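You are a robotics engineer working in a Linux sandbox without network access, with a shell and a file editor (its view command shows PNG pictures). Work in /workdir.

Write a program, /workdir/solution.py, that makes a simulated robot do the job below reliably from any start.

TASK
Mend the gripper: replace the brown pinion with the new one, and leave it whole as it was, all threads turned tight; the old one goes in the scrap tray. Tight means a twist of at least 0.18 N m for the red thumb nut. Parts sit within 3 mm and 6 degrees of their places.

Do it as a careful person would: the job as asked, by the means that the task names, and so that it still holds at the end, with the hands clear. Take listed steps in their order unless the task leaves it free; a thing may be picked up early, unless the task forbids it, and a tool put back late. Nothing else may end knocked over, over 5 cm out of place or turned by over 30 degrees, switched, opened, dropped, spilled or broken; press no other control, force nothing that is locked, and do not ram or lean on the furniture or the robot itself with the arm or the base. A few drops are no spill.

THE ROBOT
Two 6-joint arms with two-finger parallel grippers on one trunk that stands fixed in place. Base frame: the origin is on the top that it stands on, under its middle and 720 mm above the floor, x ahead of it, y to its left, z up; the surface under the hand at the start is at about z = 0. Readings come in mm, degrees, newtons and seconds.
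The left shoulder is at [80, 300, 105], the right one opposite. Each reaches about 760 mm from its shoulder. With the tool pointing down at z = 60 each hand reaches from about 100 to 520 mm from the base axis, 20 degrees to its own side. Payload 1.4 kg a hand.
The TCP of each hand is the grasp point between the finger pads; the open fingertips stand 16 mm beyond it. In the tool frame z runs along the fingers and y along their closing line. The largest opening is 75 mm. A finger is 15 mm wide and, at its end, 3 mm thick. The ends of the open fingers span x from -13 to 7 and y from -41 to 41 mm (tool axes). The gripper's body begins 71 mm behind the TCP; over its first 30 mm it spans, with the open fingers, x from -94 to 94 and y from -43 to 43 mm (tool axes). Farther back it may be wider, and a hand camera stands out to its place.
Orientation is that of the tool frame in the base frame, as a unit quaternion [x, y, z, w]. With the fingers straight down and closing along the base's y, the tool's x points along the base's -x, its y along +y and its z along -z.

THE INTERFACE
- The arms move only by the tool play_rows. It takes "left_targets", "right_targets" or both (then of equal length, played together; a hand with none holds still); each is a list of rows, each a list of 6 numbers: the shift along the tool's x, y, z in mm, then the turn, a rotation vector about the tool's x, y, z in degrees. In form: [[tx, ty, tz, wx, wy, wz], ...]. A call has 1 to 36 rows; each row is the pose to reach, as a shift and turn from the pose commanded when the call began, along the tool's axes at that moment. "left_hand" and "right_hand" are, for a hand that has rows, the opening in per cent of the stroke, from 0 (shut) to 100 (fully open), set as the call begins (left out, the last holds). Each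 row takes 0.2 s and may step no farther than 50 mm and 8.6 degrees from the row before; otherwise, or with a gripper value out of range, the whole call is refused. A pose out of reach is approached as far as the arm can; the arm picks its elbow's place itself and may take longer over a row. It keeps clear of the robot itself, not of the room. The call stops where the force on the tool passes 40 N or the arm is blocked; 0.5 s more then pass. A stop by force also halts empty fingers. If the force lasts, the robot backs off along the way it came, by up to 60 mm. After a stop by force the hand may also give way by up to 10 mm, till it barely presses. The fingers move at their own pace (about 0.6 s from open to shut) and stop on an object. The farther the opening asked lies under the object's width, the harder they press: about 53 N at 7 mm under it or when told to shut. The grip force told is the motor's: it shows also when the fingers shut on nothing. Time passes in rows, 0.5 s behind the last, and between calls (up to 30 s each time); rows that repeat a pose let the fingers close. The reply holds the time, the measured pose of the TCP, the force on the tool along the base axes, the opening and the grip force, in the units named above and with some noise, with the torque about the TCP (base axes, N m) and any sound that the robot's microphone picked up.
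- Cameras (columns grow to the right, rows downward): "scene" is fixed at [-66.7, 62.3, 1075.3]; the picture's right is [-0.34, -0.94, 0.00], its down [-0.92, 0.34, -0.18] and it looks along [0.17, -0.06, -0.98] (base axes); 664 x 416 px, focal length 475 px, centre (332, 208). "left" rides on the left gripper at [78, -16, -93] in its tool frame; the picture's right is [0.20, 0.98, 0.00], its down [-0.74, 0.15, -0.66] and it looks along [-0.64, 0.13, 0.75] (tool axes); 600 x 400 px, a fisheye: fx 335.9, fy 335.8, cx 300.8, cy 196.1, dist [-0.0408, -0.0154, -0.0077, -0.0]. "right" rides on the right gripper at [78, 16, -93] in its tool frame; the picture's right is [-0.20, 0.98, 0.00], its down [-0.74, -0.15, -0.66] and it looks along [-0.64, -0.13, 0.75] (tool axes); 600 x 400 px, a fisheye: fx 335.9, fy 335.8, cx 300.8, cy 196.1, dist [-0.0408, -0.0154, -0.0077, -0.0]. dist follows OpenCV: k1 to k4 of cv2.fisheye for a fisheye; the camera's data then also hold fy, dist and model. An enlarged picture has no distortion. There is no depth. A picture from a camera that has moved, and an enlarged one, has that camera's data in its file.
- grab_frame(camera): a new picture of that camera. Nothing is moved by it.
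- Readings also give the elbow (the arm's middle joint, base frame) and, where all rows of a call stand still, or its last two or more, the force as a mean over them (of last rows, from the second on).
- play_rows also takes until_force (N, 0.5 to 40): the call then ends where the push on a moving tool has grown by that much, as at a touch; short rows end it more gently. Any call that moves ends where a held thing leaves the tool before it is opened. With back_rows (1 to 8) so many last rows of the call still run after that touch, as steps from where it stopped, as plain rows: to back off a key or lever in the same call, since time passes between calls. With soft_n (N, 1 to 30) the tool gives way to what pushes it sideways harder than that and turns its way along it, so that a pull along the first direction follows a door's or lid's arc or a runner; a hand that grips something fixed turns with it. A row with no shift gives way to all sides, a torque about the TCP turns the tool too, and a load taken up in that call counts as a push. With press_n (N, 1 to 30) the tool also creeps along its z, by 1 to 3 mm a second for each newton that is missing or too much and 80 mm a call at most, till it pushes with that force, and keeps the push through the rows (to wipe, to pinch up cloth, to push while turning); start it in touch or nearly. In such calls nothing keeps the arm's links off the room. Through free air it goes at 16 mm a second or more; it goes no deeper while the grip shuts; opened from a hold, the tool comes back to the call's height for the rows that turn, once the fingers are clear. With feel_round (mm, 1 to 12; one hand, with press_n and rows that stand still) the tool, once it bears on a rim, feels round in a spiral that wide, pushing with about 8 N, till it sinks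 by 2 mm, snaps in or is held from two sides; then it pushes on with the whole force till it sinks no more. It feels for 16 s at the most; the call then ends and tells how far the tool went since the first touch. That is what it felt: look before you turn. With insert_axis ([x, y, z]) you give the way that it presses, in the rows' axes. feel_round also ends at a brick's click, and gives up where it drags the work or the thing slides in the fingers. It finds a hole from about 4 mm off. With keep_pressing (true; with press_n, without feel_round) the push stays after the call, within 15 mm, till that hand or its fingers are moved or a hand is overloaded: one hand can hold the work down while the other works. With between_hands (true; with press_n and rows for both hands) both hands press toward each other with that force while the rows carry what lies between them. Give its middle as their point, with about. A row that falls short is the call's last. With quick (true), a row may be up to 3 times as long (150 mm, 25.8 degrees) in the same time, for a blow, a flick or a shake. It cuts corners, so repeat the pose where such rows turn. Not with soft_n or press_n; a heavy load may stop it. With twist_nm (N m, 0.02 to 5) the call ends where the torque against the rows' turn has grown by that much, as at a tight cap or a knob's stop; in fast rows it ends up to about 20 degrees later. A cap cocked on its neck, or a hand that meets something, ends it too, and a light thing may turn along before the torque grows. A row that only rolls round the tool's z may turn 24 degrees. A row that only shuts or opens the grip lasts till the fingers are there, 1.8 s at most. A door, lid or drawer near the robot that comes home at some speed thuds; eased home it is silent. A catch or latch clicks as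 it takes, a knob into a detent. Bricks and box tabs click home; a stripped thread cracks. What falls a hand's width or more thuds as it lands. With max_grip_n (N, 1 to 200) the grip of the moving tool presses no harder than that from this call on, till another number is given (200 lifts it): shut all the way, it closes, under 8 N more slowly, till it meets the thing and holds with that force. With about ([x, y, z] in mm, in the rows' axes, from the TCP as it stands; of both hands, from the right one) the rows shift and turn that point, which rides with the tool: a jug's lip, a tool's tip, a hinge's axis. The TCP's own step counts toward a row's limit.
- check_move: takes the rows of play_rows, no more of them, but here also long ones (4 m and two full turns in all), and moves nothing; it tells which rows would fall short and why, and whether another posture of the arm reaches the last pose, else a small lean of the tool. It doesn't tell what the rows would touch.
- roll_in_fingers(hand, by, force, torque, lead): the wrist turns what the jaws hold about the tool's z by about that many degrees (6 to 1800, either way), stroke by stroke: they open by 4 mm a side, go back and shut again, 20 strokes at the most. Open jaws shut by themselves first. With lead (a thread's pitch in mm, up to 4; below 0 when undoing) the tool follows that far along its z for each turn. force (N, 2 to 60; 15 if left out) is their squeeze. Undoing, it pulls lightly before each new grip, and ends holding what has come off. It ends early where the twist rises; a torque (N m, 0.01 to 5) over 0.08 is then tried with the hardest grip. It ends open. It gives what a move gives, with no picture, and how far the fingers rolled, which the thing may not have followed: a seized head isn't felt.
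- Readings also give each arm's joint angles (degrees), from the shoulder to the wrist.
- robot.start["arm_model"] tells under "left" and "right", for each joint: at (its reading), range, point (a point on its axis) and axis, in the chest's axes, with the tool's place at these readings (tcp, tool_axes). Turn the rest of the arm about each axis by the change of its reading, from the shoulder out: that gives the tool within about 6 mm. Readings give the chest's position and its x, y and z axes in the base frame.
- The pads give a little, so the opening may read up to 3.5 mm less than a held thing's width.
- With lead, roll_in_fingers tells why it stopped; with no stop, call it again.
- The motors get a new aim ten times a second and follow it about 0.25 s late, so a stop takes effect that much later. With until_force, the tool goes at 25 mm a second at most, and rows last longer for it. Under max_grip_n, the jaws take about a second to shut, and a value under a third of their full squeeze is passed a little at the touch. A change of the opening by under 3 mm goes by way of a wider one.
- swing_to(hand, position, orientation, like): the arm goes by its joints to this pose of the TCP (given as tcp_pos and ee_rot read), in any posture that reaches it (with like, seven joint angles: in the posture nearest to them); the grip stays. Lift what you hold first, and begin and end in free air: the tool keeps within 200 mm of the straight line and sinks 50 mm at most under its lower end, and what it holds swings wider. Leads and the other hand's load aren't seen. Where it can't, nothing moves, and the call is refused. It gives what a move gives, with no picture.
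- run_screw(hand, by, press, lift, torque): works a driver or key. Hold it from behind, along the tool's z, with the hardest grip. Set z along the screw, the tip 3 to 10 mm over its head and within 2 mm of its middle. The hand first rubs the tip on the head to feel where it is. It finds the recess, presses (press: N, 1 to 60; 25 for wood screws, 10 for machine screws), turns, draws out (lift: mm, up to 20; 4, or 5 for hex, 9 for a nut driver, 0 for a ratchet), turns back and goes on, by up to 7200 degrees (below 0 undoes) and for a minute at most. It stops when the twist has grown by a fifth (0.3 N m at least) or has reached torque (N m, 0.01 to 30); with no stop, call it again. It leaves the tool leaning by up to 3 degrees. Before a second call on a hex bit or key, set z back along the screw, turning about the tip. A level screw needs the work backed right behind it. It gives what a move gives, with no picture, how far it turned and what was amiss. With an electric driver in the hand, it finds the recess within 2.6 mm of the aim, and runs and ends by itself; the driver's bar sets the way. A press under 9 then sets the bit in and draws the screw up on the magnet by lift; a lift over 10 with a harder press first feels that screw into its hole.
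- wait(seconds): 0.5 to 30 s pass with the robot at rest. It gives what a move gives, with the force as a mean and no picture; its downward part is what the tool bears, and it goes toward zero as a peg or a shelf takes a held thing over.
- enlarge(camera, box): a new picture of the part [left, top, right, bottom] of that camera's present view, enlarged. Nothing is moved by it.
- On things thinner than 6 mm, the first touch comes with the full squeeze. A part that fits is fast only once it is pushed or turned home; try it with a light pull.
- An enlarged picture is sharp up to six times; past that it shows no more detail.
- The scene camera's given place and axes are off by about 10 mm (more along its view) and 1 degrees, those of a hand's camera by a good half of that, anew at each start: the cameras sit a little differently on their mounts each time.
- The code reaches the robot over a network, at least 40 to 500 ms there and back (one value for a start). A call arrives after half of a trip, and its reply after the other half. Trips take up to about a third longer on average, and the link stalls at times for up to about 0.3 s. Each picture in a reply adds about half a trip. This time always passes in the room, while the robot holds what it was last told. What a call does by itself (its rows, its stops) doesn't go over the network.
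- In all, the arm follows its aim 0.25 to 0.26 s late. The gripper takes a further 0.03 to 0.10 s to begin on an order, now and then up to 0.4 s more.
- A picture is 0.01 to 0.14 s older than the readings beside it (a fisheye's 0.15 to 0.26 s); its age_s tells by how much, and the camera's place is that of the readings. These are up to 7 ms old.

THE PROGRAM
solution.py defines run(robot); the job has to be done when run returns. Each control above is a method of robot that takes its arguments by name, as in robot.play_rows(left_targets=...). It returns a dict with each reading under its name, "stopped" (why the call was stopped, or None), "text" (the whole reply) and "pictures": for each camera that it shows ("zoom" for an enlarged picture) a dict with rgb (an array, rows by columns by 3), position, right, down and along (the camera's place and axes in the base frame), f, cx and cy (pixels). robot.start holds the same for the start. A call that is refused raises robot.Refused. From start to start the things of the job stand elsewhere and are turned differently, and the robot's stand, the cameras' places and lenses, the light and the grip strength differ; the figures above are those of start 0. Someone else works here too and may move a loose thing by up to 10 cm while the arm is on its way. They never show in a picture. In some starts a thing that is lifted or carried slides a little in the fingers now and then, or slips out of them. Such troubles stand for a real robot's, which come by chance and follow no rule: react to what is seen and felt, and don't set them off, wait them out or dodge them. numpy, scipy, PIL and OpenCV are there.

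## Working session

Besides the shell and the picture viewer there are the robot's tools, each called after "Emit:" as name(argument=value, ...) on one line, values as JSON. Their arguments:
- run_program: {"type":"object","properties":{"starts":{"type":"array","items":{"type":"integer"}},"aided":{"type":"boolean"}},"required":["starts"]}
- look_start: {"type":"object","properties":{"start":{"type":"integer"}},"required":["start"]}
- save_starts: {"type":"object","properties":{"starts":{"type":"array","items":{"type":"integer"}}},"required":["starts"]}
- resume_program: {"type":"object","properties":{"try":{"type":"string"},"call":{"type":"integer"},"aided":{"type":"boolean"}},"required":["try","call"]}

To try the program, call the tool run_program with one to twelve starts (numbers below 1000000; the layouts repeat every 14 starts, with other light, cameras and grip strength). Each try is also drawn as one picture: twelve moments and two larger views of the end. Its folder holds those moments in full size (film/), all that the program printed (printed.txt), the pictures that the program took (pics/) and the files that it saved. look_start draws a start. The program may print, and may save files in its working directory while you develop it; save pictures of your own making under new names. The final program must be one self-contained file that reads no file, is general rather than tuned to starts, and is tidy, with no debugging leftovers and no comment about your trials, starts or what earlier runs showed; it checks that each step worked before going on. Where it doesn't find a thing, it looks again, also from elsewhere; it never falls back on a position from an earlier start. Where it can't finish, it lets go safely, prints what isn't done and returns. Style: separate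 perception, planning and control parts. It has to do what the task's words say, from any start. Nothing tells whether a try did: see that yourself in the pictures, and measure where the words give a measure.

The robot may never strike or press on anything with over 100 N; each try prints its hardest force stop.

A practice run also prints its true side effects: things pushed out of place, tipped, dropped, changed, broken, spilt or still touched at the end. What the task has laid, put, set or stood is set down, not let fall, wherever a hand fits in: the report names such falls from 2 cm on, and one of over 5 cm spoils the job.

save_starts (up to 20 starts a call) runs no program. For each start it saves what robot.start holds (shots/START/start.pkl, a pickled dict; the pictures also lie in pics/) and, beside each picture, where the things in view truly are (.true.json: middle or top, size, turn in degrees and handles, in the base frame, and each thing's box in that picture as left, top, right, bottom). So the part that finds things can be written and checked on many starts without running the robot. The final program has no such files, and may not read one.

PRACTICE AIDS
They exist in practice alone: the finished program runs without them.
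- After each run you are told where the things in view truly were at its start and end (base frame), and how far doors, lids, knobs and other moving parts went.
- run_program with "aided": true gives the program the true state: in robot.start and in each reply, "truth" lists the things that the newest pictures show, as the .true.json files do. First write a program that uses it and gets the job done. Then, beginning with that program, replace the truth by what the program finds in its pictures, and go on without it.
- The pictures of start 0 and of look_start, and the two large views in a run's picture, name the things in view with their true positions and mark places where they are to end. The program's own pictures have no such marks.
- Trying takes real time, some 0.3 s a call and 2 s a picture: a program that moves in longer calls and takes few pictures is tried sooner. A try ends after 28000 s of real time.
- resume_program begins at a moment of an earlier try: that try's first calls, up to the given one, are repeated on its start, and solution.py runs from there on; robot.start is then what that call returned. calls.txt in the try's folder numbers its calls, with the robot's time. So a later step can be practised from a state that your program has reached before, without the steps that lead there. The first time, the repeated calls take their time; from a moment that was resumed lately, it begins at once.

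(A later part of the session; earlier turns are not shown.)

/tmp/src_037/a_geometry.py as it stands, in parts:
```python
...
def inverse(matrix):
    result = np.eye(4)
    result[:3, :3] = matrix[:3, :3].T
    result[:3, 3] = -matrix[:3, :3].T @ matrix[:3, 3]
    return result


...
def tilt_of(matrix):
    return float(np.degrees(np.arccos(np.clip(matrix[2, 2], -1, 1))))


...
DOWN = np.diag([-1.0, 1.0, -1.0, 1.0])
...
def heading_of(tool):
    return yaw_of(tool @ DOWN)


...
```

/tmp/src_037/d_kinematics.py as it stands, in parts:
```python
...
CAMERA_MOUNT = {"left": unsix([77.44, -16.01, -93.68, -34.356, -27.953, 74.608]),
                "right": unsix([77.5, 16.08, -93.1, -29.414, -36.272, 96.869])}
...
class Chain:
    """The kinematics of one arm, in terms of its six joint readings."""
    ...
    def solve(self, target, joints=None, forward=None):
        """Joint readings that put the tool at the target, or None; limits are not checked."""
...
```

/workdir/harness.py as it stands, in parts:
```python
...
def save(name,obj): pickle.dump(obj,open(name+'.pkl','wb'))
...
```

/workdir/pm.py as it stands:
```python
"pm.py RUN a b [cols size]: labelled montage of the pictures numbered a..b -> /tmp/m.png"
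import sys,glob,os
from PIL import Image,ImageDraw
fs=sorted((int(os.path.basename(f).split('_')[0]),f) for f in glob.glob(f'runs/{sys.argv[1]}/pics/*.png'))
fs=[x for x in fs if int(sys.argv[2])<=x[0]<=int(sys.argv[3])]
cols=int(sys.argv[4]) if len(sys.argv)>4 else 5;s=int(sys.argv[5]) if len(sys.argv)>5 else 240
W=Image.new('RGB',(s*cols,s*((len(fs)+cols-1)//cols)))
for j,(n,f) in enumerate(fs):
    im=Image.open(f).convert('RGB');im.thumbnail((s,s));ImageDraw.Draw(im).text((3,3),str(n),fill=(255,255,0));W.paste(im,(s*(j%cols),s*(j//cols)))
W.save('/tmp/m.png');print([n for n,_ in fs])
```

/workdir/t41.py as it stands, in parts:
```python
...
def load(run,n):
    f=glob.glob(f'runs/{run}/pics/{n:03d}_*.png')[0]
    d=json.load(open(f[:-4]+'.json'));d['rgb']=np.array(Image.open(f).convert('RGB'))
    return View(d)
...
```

```bash
cd /workdir && cat src/f_arm.py src/d_kinematics.py
```

```text
from e_finding import *  # DEV


# =============================================================================
# Control: moving one soft arm
# =============================================================================

class Setback(Exception):
    """A step did not work."""


class OutOfReach(Setback):
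    """The hand can't get at a thing in any of the ways tried."""


class Arm:
    """Moves one arm to true poses, making up for the friction that holds each joint short of its aim."""

    FULL_OPENING = 75.0
    STIFFNESS = np.radians([80, 80, 80, 10, 10, 10])    # N m for each degree between a joint and its aim
    SCATTER = 0.15      # degrees by which a joint's resting place varies

    def __init__(self, robot, side):
        self.robot, self.side = robot, side
        self.chain = Chain(robot.start, side)
        self.calibration = Calibration(self.chain, side)
        self.lens = View(robot.start["pictures"][side])
        self.joints, self.play = self.chain.rest.copy(), 0.0
        self._read(robot.start)
        self.aim = self.joints.copy()
        self.friction = np.array([0.25, 0.5, 0.55, 0.4, 0.35, 0.42])
        self.doubt = np.tile(np.diag([0.4, 0.08]) ** 2, (6, 1, 1))    # per joint: of aim and friction

    # ---- readings

    def _set_joints(self, joints):
        self.play = float(np.clip(self.play + (joints[0] - self.joints[0]) / 0.16, -1, 1))
        self.joints = joints

    def _read(self, reply):
        self.reply = reply
        self.opening = reply[self.side + "_gripper_width"]
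        joints = np.array(reply[self.side + "_joint angles"])[self.chain.used]
        read = pose(reply[self.side + "_tcp_pos"], Rotation.from_quat(reply[self.side + "_ee_rot"]).as_rotvec(True))
        weight = np.array([12.0, 12, 12, 20, 20, 20])
        jacobian = self.chain.jacobian(joints) * weight[:, None]
        error = difference(read, self.chain.forward(joints)) * weight
        self._set_joints(joints + np.linalg.solve(jacobian.T @ jacobian + 900 * np.eye(6), jacobian.T @ error))

    @property
    def tool(self):
        return self.calibration.tool(self.joints, self.play)

    @property
    def camera(self):
        return self.tool @ self.calibration.mount()

    @property
    def force(self):
        return np.array(self.reply.get(self.side + "_mean force", self.reply[self.side + "_force"]))

    @property
    def squeeze(self):
        return self.reply[self.side + "_gripper_force"]

    @property
    def twist(self):
        """The torque against a clockwise turn of the hand, less the last joint's friction."""
        return self.reply[self.side + "_ft_torque"][2] - self.friction[5] * self.STIFFNESS[5]

    def gap_to(self, target):
        return float(np.linalg.norm(target[:3, 3] - self.tool[:3, 3]))

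    def snap(self, points=None):
        """A picture from the hand's camera: whole, or enlarged round the given points."""
        if points is None:
            picture = self.robot.grab_frame(camera=self.side)["pictures"][self.side]
        else:
            pixels = self.lens.project(apply(inverse(self.camera), points))
            middle, half = (pixels.max(0) + pixels.min(0)) / 2, np.maximum(np.ptp(pixels, axis=0) / 2 + 6, 65)
            low = np.clip(middle - half, 0, FISHEYE_SIZE - 130)
            high = np.clip(middle + half, low + 130, FISHEYE_SIZE)
            picture = self.robot.enlarge(camera=self.side, box=[int(v) for v in (*low, *high)])["pictures"]["zoom"]
        view = View(picture)
        joints = self.chain.solve(view.given @ inverse(CAMERA_MOUNT[self.side]), self.joints)
        if joints is not None:
            self._set_joints(joints)
        return view

    # ---- single calls

    def joints_for(self, target, near=None):
        return self.chain.solve(target, near, self.calibration.tool)

    def can_follow(self, path):
        """How many of these joint readings the robot would reach, one after the other."""
        start = inverse(self.chain.forward(self.aim))
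        rows = np.array([six(start @ self.chain.forward(joints)) for joints in path[:36]])
        for last, row in zip(rows, rows[1:]):
            if np.linalg.norm(row[3:] - last[3:]) > 180:    # past half a turn, go on the same way round
                row[3:] -= 360 * unit(row[3:])
        reply = self.robot.check_move(**{self.side + "_targets": rows.tolist()})
        verdict = reply.get(self.side + " hand would fall short")
        return int(re.search(r"\d+", verdict)[0]) - 1 if verdict else len(path)

    def _rows_for(self, aims, pace):
        """Rows that lead through the aims, with more put in where a step would be too long."""
        start, rows, last = inverse(self.chain.forward(self.aim)), [], self.aim
        for aim in aims:
            step = difference(self.chain.forward(aim), self.chain.forward(last)) / pace
            count = int(max(np.linalg.norm(step[:3]) / 45, np.linalg.norm(step[3:]) / 8)) + 1
            rows += [six(start @ self.chain.forward(last + (aim - last) * (i + 1) / count)) for i in range(count)]
            last = aim
        return np.array(rows).tolist()

    def play_aims(self, aims, opening=None, free=True, **options):
        """Play the joint aims as rows; free says that the hand touches nothing."""
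        arguments = {self.side + "_targets": self._rows_for(aims, 3 if options.get("quick") else 1), **options}
        if opening is not None:
            arguments[self.side + "_hand"] = float(np.clip(100 * opening / self.FULL_OPENING, 0, 100))
        before = self.joints
        self._read(self.robot.play_rows(**arguments))
        if self.reply["stopped"] or "approached as far as" in self.reply["text"]:
            self.aim = self.joints.copy()
            self.doubt[:, 0, 0], self.doubt[:, 0, 1], self.doubt[:, 1, 0] = 1.0, 0.0, 0.0
            raise Setback(f"the arm stopped ({self.reply['stopped'] or 'out of reach'})")
        turned = self._last_turns([self.aim, *aims], self.joints - before)
        self.aim = np.array(aims[-1], float)
        self.doubt[:, 0, 0] += 0.02 ** 2 + (0.003 * np.abs(self.joints - before).max()) ** 2
        if free:
            self._learn_friction(turned)

    def _last_turns(self, aims, moved):
        """How far each joint has turned since it last reversed."""
        run, reversed_ = np.zeros(6), np.zeros(6, bool)
        for step in np.diff(aims, axis=0):
            reverses = run * step < 0
            run, reversed_ = np.where(reverses, step, run + step), reversed_ | reverses
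        return np.where(reversed_, np.sign(run) * np.maximum(np.abs(run) - 2 * self.friction - 0.2, 0), moved)

    def _learn_friction(self, moved):
        """A joint that has turned rests short of its aim by its friction, which tells of both."""
        for i in np.flatnonzero(np.abs(moved) > 0.15):
            slope = np.array([1.0, -np.sign(moved[i])])
            gain = self.doubt[i] @ slope / (slope @ self.doubt[i] @ slope + self.SCATTER ** 2)
            surprise = self.joints[i] - slope @ (self.aim[i], self.friction[i])
            self.aim[i] += gain[0] * surprise
            self.friction[i] += gain[1] * surprise
            self.doubt[i] -= np.outer(gain, slope @ self.doubt[i])

    def pause(self):
        self.play_aims([self.aim] * 2, free=False)

    def grip(self, opening, force=40, expected=None):
        """Set the opening and wait for the fingers, with the aims back on the joints so that none of them creeps."""
        self.play_aims([self.joints.copy()] * 4, opening, free=False, max_grip_n=force)
        for _ in range(5):
            before = self.opening
            if abs(before - (expected or opening)) < 1.3:
                break
            self.pause()
            if abs(self.opening - before) < 0.3:
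                break

    def shut_on(self, width, force=40):
        """Shut the fingers; whether they hold something of about that width."""
        self.grip(0, force, width)
        return self.holds(width, 3.5)

    def holds(self, width, slack=5.0):
        return abs(self.opening - width) < min(slack, 0.7 * width)

    # ---- moves

    def leads(self, path):
        """Aims that draw the joints along a path, each ahead of its joint by the friction."""
        aims, lead, last = [], self.aim - self.joints, self.joints
        for joints in path:
            step = joints - last
            lead = lead + (self.friction * np.sign(step) - lead) * np.clip(np.abs(step) / 0.08, 0, 1)
            aims.append(joints + lead)
            last = joints
        return aims

    def follow(self, path, opening=None, free=True, **options):
        """Go along a path of joint readings, one row each."""
        for first in range(0, len(path), 24):
            aims = self.leads(path[first:first + 24])
            self.play_aims(aims + aims[-1:], opening, free, **options)
            opening = None

    def line(self, target, step=25.0):
        """Joint readings along the straight line to the target."""
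        start, path, joints = self.tool, [], self.joints
        change = six(inverse(start) @ target)
        count = int(np.ceil(max(np.linalg.norm(change[:3]) / step, np.linalg.norm(change[3:]) / 6.5, 1)))
        for i in range(1, count + 1):
            joints = self.joints_for(start @ unsix(change * i / count), joints)
            if not self.chain.within_limits(joints, 1.2):
                raise Setback("a pose was out of reach")
            path.append(joints)
        return path

    def move(self, target, step=25.0, **options):
        self.follow(self.line(target, step), **options)

    def swing(self, goal, **options):
        """Go to joint readings, all joints together."""
        if goal is None:
            raise Setback("a pose was out of reach")
        shares = np.linspace(0, 1, 13)
        poses = [self.chain.forward(self.joints + (goal - self.joints) * share) for share in shares]
        steps = np.array([difference(a, b) for a, b in zip(poses, poses[1:])])
        count = int(np.ceil(12 * max(np.linalg.norm(steps[:, :3], axis=1).max() / 32,
                                     np.linalg.norm(steps[:, 3:], axis=1).max() / 6.5, 0.05)))
        self.follow([self.joints + (goal - self.joints) * (i + 1) / count for i in range(count)], **options)

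    def settle(self, target, point=(0, 0, 0), across=0.4, height=0.8, turn=0.6, tries=8):
        """Nudge few joints at a time till a point of the tool is within these bounds of the target."""
        scale = 1 / np.array([across, across, height, turn, turn, turn])
        for attempt in range(tries + 1):
            error = difference(target, self.tool, point) * scale
            if max(np.linalg.norm(error[:2]), abs(error[2]), np.linalg.norm(error[3:])) < 1:
                return True
            if attempt == tries:
                return False
            step = self._best_nudge(self.chain.jacobian(self.joints, point) * scale[:, None], error)
            slack = np.zeros(6)
            slack[0] = 0.16 * (np.sign(step[0]) - self.play) * (step[0] != 0)
            lead = np.sign(step) * np.maximum(self.friction - 0.08, np.sign(step) * (self.aim - self.joints))
            self.play_aims([self.joints + step + slack + lead] * 2)

    def _best_nudge(self, jacobian, error):
        """The joint steps that promise the least error, given that every joint that turns adds scatter."""
        best, least = np.zeros(6), np.inf
        for choice in range(1, 64):
            turning = np.array([choice >> i & 1 for i in range(6)], bool)
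            part = jacobian[:, turning]
            step = np.linalg.solve(part.T @ part + 0.2 * np.eye(turning.sum()), part.T @ error)
            cost = ((error - part @ step) ** 2).sum() + 0.07 ** 2 * (part ** 2).sum() + 0.2 * step @ step
            if cost < least:
                best, least = np.zeros(6), cost
                best[turning] = step
        return best

    def lean_on(self, joints, force):
        """What to add to the aims so that the fingertips push with a force (N, base axes)."""
        return np.degrees(force @ self.chain.jacobian(joints, (0, 0, 11))[:3]) / 1000 / self.STIFFNESS
from c_view import *  # DEV
from harness import note  # DEV


# =============================================================================
# Perception: where the hand truly is
# =============================================================================

CAMERA_MOUNT = {"left": unsix([77.44, -16.01, -93.68, -34.356, -27.953, 74.608]),
                "right": unsix([77.5, 16.08, -93.1, -29.414, -36.272, 96.869])}
FISHEYE_SIZE = np.array([600, 400])


class Chain:
    """The kinematics of one arm, in terms of its six joint readings."""

    def __init__(self, start, side):
        model = start["arm_model"][side]
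        chest = np.eye(4)
        chest[:3, :3], chest[:3, 3] = np.array(start["chest axes"]).T, start["chest position"]
        self.used = [i for i, axis in enumerate(model["axis"]) if any(axis)]
        self.rest = np.array(model["at"])[self.used]
        self.limits = np.array(model["range"])[self.used]
        self.points = apply(chest, np.array(model["point"])[self.used])
        self.axes = unit(np.array(model["axis"])[self.used] @ chest[:3, :3].T)
        self.tool = chest @ pose(model["tcp"], Rotation.from_matrix(np.array(model["tool_axes"]).T).as_rotvec(True))
        self.foot = self.points[0, :2]

    def links(self, joints):
        """The tool's pose, and a point on each joint's axis with its direction."""
        turns = Rotation.from_rotvec(self.axes * (joints - self.rest)[:, None], degrees=True).as_matrix()
        turn, shift = np.eye(3), np.zeros(3)
        points, axes = np.zeros((6, 3)), np.zeros((6, 3))
        for i in range(6):
            points[i], axes[i] = turn @ self.points[i] + shift, turn @ self.axes[i]
            turn = turn @ turns[i]
            shift = points[i] - turn @ self.points[i]
        carrier = np.eye(4)
        carrier[:3, :3], carrier[:3, 3] = turn, shift
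        return carrier @ self.tool, points, axes

    def forward(self, joints):
        return self.links(joints)[0]

    def jacobian(self, joints, point=(0, 0, 0)):
        """Shift of a point of the tool, and the tool's turn, per degree of each joint (base axes)."""
        tool, points, axes = self.links(joints)
        return np.vstack([np.radians(np.cross(axes, apply(tool, point) - points)).T, axes.T])

    def bearing(self, position):
        x, y = np.asarray(position)[:2] - self.foot
        return float(np.degrees(np.arctan2(y, x)))

    def radius(self, position):
        return float(np.linalg.norm(np.asarray(position)[:2] - self.foot))

    def outward(self, position):
        return np.r_[unit(np.asarray(position)[:2] - self.foot), 0]

    def solve(self, target, joints=None, forward=None):
        """Joint readings that put the tool at the target, or None; limits are not checked."""
        forward = forward or self.forward
        if joints is None:
            bearing = self.bearing(apply(target, (-44, 0, -150)))
            roll = wrap(heading_of(target) - bearing)
            joints = np.array([bearing * np.sign(self.axes[0, 2]), 10, 105, 65, 90, roll * np.sign(self.axes[5, 2])])
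        for _ in range(25):
            error = difference(target, forward(joints))
            if np.abs(error).max() < 0.005:
                return joints
            jacobian = self.jacobian(joints)
            step = np.linalg.solve(jacobian.T @ jacobian + 1e-4 * np.eye(6), jacobian.T @ error)
            joints = joints + step * min(1.0, 20 / np.abs(step).max())
        return None

    def within_limits(self, joints, margin=2.0):
        return joints is not None and bool(((joints > self.limits[:, 0] + margin)
                                            & (joints < self.limits[:, 1] - margin)).all())


def difference(target, present, point=(0, 0, 0)):
    """Shift of a point, and turn, that lead from one pose to the other (base axes)."""
    turn = Rotation.from_matrix(target[:3, :3] @ present[:3, :3].T).as_rotvec(degrees=True)
    return np.r_[apply(target, point) - apply(present, point), turn]


class Calibration:
    """A Kalman filter for the arm's errors, the camera's mount and the thing that it looks at.

    Its frame is the base frame, made level with the bench and with z = 0 on it.
    """

    STAND, OFFSET, SAG, PLAY, MOUNT, THING = (slice(0, 3), slice(3, 9), slice(9, 11), 11, slice(12, 18), slice(18, 21))
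    UNEXPLAINED = np.array([0.15, 0.15, 0.15, 0.07, 0.07, 0.07])
    ABSURD = 300.0      # squared standard deviations

    def __init__(self, chain, side):
        self.chain, self.side = chain, side
        self.state = np.zeros(21)
        self.state[self.PLAY] = 0.16
        self.covariance = np.diag(np.r_[3, 0.8, 0.8, 0.01, 1, 1.5, 2.5, 3, 2, 0.3, 0.3, 0.04,
                                        7, 7, 7, 0.7, 0.7, 0.7, 1, 1, 1] ** 2)
        self.drift = np.diag(np.r_[0.1, 0.02, 0.02, 0, [0.03] * 5, [0] * 12] ** 2)

    def tool(self, joints, play=0.0, state=None):
        """The tool's true pose; play (-1 to 1) is the way that the first joint last turned."""
        state = self.state if state is None else state
        upper_arm = np.sin(np.radians(joints[1]))
        forearm = np.cos(np.radians(joints[1] + joints[2] - 100)) - 1
        angles = joints + state[self.OFFSET]
        angles[1:3] += state[self.SAG] * (upper_arm + 0.6 * forearm, forearm)
        angles[0] -= state[self.PLAY] * play
        height, roll, pitch = state[self.STAND]
        foot = np.r_[self.chain.foot, 0]
        return pose(foot + (0, 0, height), (roll, pitch, 0)) @ pose(-foot) @ self.chain.forward(angles)

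    def mount(self, state=None):
        return unsix((self.state if state is None else state)[self.MOUNT]) @ CAMERA_MOUNT[self.side]

    def _learn(self, mismatch, information):
        """Shrink mismatch(state) as far as the information warrants; False if that would be absurd."""
        state = self.state
        for _ in range(2):
            value = mismatch(state)
            jacobian = np.stack([mismatch(state + row * 0.01) - value for row in np.eye(len(state))], 1) / 0.01
            weight = np.linalg.solve(np.eye(6) + information @ jacobian @ self.covariance @ jacobian.T, information)
            gain, surprise = self.covariance @ jacobian.T @ weight, value + jacobian @ (self.state - state)
            state = self.state - gain @ surprise
        note('   surprise %.0f' % (surprise @ weight @ surprise))  # DEV
        if surprise @ weight @ surprise > self.ABSURD:
            return False
        self.state = state
        self.covariance = (np.eye(len(state)) - gain @ jacobian) @ self.covariance
        return True

    def _softened(self, information, share=1.0):
        return np.linalg.solve(np.eye(6) + information * (share * self.UNEXPLAINED) ** 2, information)

    def learn_fingers(self, fit):
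        self._learn(lambda state: six(inverse(fit.placed) @ inverse(self.mount(state))),
                    self._softened(fit.information, 0.7))

    def learn_thing(self, joints, play, fit, share=1.0, again=False):
        """Take in the sight of a thing that stands level on the bench, and return its pose; None if it doesn't.

        With again, the thing is the one seen last and has not been touched since.
        """
        if not again:
            seen = self.tool(joints, play) @ self.mount() @ fit.placed
            self.state[self.THING] = seen[0, 3], seen[1, 3], yaw_of(seen)
            self.covariance[self.THING, :] = self.covariance[:, self.THING] = 0
            self.covariance[self.THING, self.THING] = np.eye(3) * 30 ** 2
            self.covariance += self.drift

        def mismatch(state):
            x, y, yaw = state[self.THING]
            camera = self.tool(joints, play, state) @ self.mount(state)
            return six(inverse(fit.placed) @ inverse(camera) @ flat(x, y, 0, yaw))

        if not self._learn(mismatch, self._softened(fit.information, share)):
            return self.learn_thing(joints, play, fit, share) if again else None
        x, y, yaw = self.state[self.THING]
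        return flat(x, y, 0, yaw)

    def height_doubt(self, joints):
        """The standard deviation of the tool's height over the bench."""
        slope = np.array([self.tool(joints, 0, self.state + row * 0.01)[2, 3] for row in np.eye(len(self.state))])
        slope = (slope - self.tool(joints)[2, 3]) / 0.01
        return float(np.sqrt(slope @ self.covariance @ slope))
```

```bash
cd /workdir && cat > t42.py <<'EOF'
from t41 import *
import pickle
run=sys.argv[1]
start=pickle.load(open('shots/8/start.pkl','rb'))
ch=Chain(start,'right');j=None
for f in sorted(glob.glob(f'runs/{run}/pics/*.json'),key=lambda f:int(os.path.basename(f).split('_')[0])):
    n=int(os.path.basename(f).split('_')[0])
    if not int(sys.argv[2])<=n<=int(sys.argv[3]): continue
    v=load(run,n);t=v.given@inverse(CAMERA_MOUNT['right']);j=ch.solve(t)
    print(n,np.round(t[:3,3],1),'head %.1f tilt %.1f'%(heading_of(t),tilt_of(t@DOWN)),np.round(j,1))
print(ch.limits)
EOF
python t42.py 037_start148 895 1250; python - <<'EOF'
from PIL import Image,ImageDraw
ns=[923,930,940,963,970,979,1038,1045]
W=Image.new('RGB',(1200,600))
for i,n in enumerate(ns):
    im=Image.open(f'/workdir/runs/037_start148/pics/{n}_zoom.png').convert('RGB');w,h=im.size
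    im=im.crop((int(w*.6),int(h*.38),int(w*1.0),int(h*.78))).resize((300,300),Image.LANCZOS);ImageDraw.Draw(im).text((3,3),str(n),fill=(255,255,0))
    W.paste(im,(300*(i%4),300*(i//4)))
W.save('/tmp/m2.png')
EOF
```

```text
898 [ 181.6 -135.8  120.9] head 59.0 tilt 2.0 [ 53.9  -6.9 111.7  73.3  89.2  -5.1]
899 [ 181.6 -135.7  120.9] head 59.0 tilt 2.0 [ 53.9  -6.9 111.7  73.3  89.2  -5. ]
904 [ 275.4 -115.2   67.2] head 47.9 tilt 2.2 [ 41.1  11.6 104.7  61.8  89.   -6.8]
913 [ 278.5 -112.9   51.4] head 47.5 tilt 1.9 [ 40.9  13.6 106.   58.8  88.9  -6.6]
918 [103.  -48.3 123.3] head 29.6 tilt 2.9 [ 72.5   0.6 104.4  72.6  88.4  42.9]
919 [103.  -48.3 123.2] head 29.6 tilt 2.9 [ 72.5   0.6 104.4  72.6  88.4  42.9]
923 [ 99.6 -50.9  99.2] head 29.2 tilt 2.8 [ 73.    0.3 110.2  67.2  88.5  43.8]
930 [ 96.6 -46.5  99.9] head 29.2 tilt 3.3 [ 73.7   0.6 109.7  67.   88.2  44.5]
940 [100.1 -51.2  99.3] head 28.8 tilt 3.6 [ 72.5  -0.4 110.9  66.5  87.9  43.8]
958 [101.5 -53.  128. ] head 29.3 tilt 3.0 [ 72.4  -0.5 104.4  73.6  88.3  43.1]
959 [101.5 -52.9 128. ] head 29.3 tilt 3.0 [ 72.4  -0.5 104.4  73.6  88.3  43.1]
963 [100.9 -52.9  98.3] head 27.3 tilt 3.2 [ 72.6  -0.8 111.4  66.5  88.7  45.3]
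970 [ 97.9 -50.6  97.3] head 26.9 tilt 2.6 [ 73.4   0.  110.8  66.8  89.   46.5]
979 [ 98.4 -51.3  97.1] head 26.4 tilt 3.7 [ 72.8  -1.  111.9  65.9  88.3  46.4]
988 [ 98.1 -48.9  98.8] head 26.4 tilt 4.4 [ 72.6  -1.  111.6  65.7  87.7  46.3]
998 [101.3 -52.1  96.8] head 25.6 tilt 3.5 [ 71.9  -0.7 111.8  66.1  87.9  46.3]
1007 [100.7 -52.7  97.1] head 26.1 tilt 3.9 [ 71.9  -1.2 112.2  65.7  87.8  45.9]
1016 [100.7 -52.5  98. ] head 26.1 tilt 3.8 [ 72.2  -1.3 112.   65.9  88.1  46. ]
1033 [101.4 -50.2 128.8] head 29.2 tilt 3.8 [ 72.6  -0.8 104.4  73.   88.4  43.5]
1034 [101.4 -50.  129. ] head 29.2 tilt 3.8 [ 72.6  -0.8 104.4  73.   88.4  43.5]
1038 [100.9 -47.   99.1] head 28.3 tilt 3.4 [ 73.1   0.3 110.1  66.5  88.8  44.8]
1045 [ 96.1 -45.4  99.1] head 28.7 tilt 3.2 [ 74.    0.6 109.8  66.7  88.7  45.3]
1063 [100.5 -49.5 127.4] head 28.7 tilt 3.5 [ 72.8  -0.5 104.5  72.9  88.3  44.1]
1064 [100.5 -49.4 127.5] head 28.8 tilt 3.5 [ 72.8  -0.5 104.4  73.   88.3  44. ]
1068 [100.1 -48.6  98.5] head 28.5 tilt 3.3 [ 73.    0.1 110.4  66.5  88.5  44.5]
1075 [ 95.7 -46.5  98.5] head 28.6 tilt 2.6 [ 73.9   1.1 109.5  67.3  88.5  45.4]
1084 [ 99.9 -49.6  98.8] head 27.7 tilt 4.4 [ 72.2  -0.7 111.3  65.8  87.4  44.6]
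1093 [101.  -50.4  98.5] head 28.0 tilt 3.7 [ 72.2  -0.2 110.9  66.4  87.8  44.3]
1112 [101.4 -53.6 126.3] head 28.7 tilt 2.4 [ 72.6  -0.4 104.6  73.7  88.7  43.9]
1113 [101.4 -53.6 126.4] head 28.7 tilt 2.4 [ 72.6  -0.4 104.6  73.7  88.7  43.9]
1117 [101.6 -50.2  98.4] head 29.4 tilt 2.5 [ 73.1   0.5 110.   67.1  89.2  43.7]
1125 [ 95.9 -46.1  98.7] head 29.9 tilt 2.6 [ 74.3   1.2 109.3  67.2  88.8  44.3]
1134 [ 98.4 -47.6  98.7] head 28.9 tilt 4.0 [ 73.2  -0.3 110.8  65.9  88.2  44.3]
1143 [ 98.5 -49.6  98.4] head 29.2 tilt 3.7 [ 73.   -0.2 110.8  66.2  88.   43.9]
1161 [100.9 -52.7 126.4] head 29.7 tilt 2.9 [ 72.7  -0.4 104.6  73.4  88.4  43. ]
1162 [101.  -52.5 126.5] head 29.6 tilt 2.9 [ 72.6  -0.4 104.6  73.4  88.4  43. ]
1166 [ 98.8 -52.4  98.2] head 30.6 tilt 2.5 [ 73.4   0.2 110.4  67.2  88.7  42.8]
1173 [ 95.9 -50.2  96.5] head 31.0 tilt 2.1 [ 74.3   0.9 110.1  67.1  89.1  43.3]
1182 [ 96.  -50.4  96.9] head 31.1 tilt 2.5 [ 74.2   0.6 110.4  66.9  88.9  43.1]
1192 [ 94.4 -50.   96.8] head 30.8 tilt 2.4 [ 74.6   0.5 110.4  66.9  89.1  43.8]
1201 [ 92.1 -49.1  96.5] head 33.5 tilt 2.4 [ 75.5   0.8 110.1  66.8  89.3  42.1]
1210 [ 91.7 -49.6  96.9] head 36.8 tilt 2.4 [ 76.1   1.  109.8  66.9  89.4  39.2]
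1219 [ 88.3 -50.1  98.8] head 39.2 tilt 2.6 [ 77.    0.8 109.6  67.1  89.4  37.7]
1238 [209.2  -5.1  57.5] head 63.2 tilt 3.8 [62.7 20.5 95.2 60.7 88.9 -0.5]
1247 [209.5  -6.4  69. ] head 62.5 tilt 3.1 [62.5 20.5 92.7 63.9 89.1  0.1]
[[-148.  173.]
 [ -88.  118.]
 [   2.  175.]
 [ -88.   88.]
 [   2.  178.]
 [-118.  118.]]
```

View /tmp/m2.png

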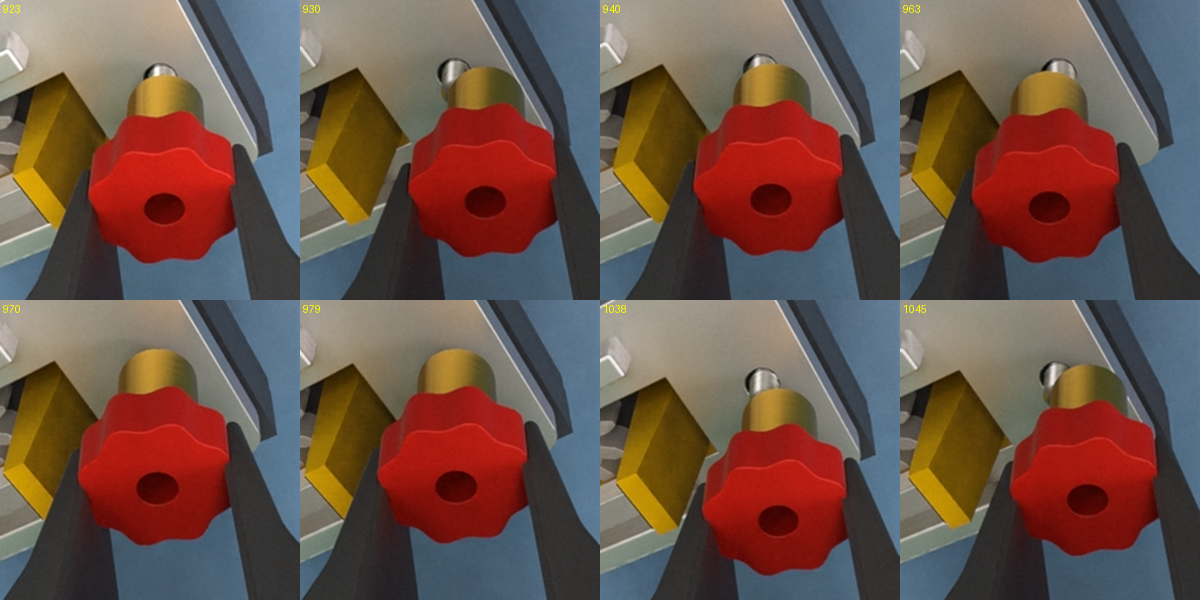

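```bash
cd /workdir && ls runs/037_start149/pics | grep png | sed 's/_.*//' | sort -n | tail -95 | tr '\n' ' '; cat bench2.py | head -70; cat mkdev.py
```

```text
289 307 325 341 349 351 356 368 374 388 393 405 411 421 426 438 442 451 456 469 474 481 487 488 501 508 515 520 521 524 538 544 549 554 555 558 564 576 580 586 590 591 594 603 611 619 626 638 641 642 645 648 666 676 680 689 694 695 698 704 712 721 730 736 750 751 754 763 773 782 804 815 819 827 832 833 836 846 853 858 867 876 880 886 900 901 904 913 920 925 934 938 947 966 977 import sys; sys.path.insert(0,'/workdir')
from harness import *
from k_job import *
def run(robot):
    job=Job(Rec(robot));site=job.site
    job.prepare(site.body);job.make_room(site.body)
    checkpoint(job,'ready')
    h=job.main;arm=h.arm
    nuts=sorted(site.nuts,key=lambda n:arm.chain.radius(site.pose_of(n)[:3,3]))
    for k in (0,3,4,0):
        s=Screwer(h,nuts[0]);s.surround()
        note('radius',arm.chain.radius(s.axis));note('LOOSEN')
        s.loosen()
        if k: s.run(k/8)
        note('HEADING',k)
        s.screw_down(5)
    note('LOOSEN')
    job.work if 0 else None
import sys
body="    job=restore_job(robot,%r);job.work()"%sys.argv[1] if len(sys.argv)>1 else "    k_job.run(Rec(robot))"
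open('/workdir/solution.py','w').write("import sys; sys.path.insert(0,'/workdir')\nfrom harness import *\nimport k_job\ndef run(robot):\n"+body+"\n")
```

View /workdir/runs/037_start149/film.png

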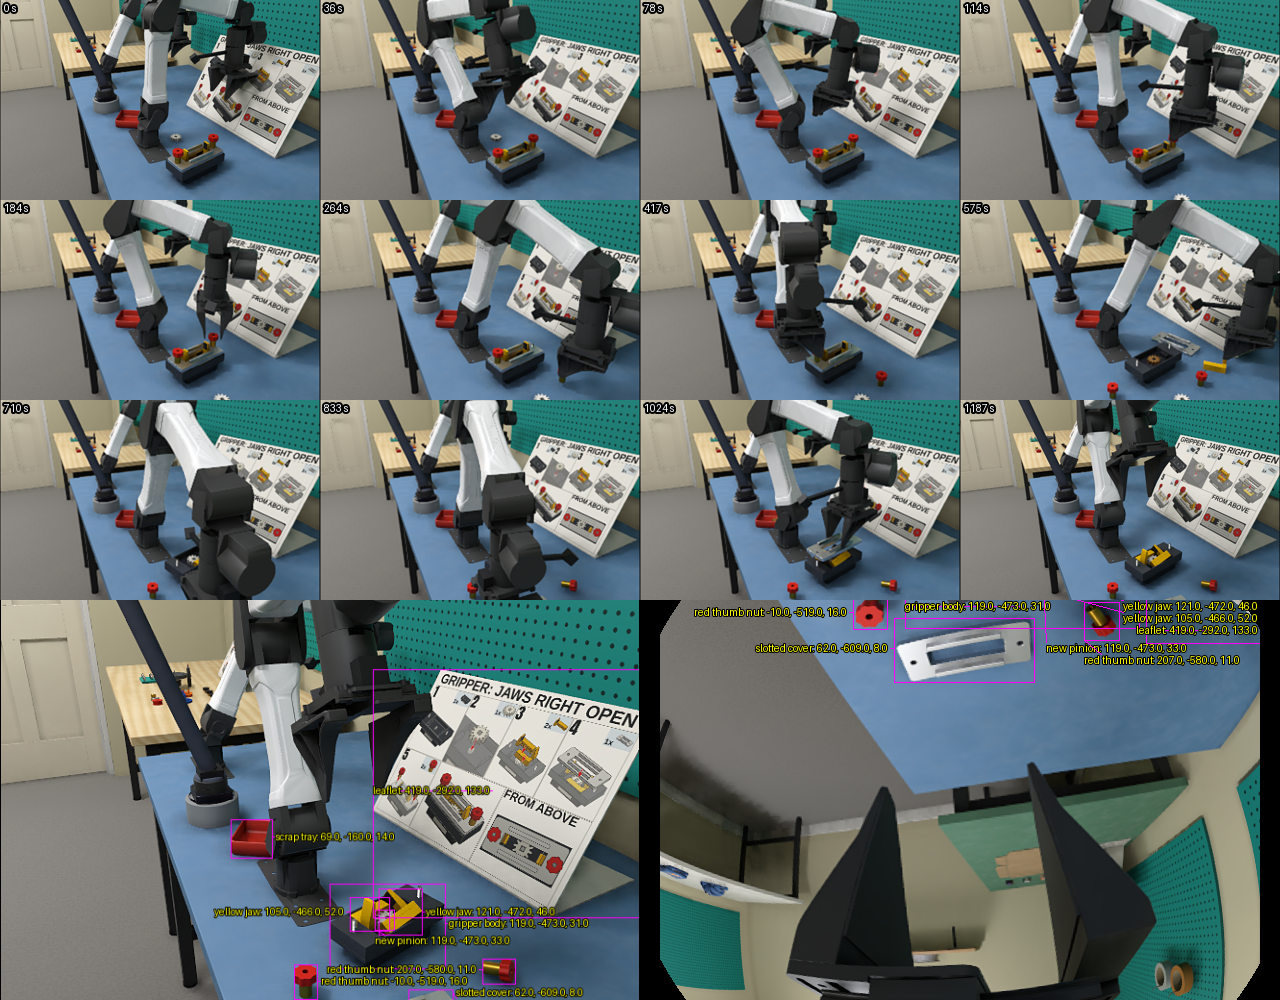

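```bash
cd /workdir && python pm.py 037_start149 586 836 6 200
```

```text
[586, 590, 591, 594, 603, 611, 619, 626, 638, 641, 642, 645, 648, 666, 676, 680, 689, 694, 695, 698, 704, 712, 721, 730, 736, 750, 751, 754, 763, 773, 782, 804, 815, 819, 827, 832, 833, 836]
```

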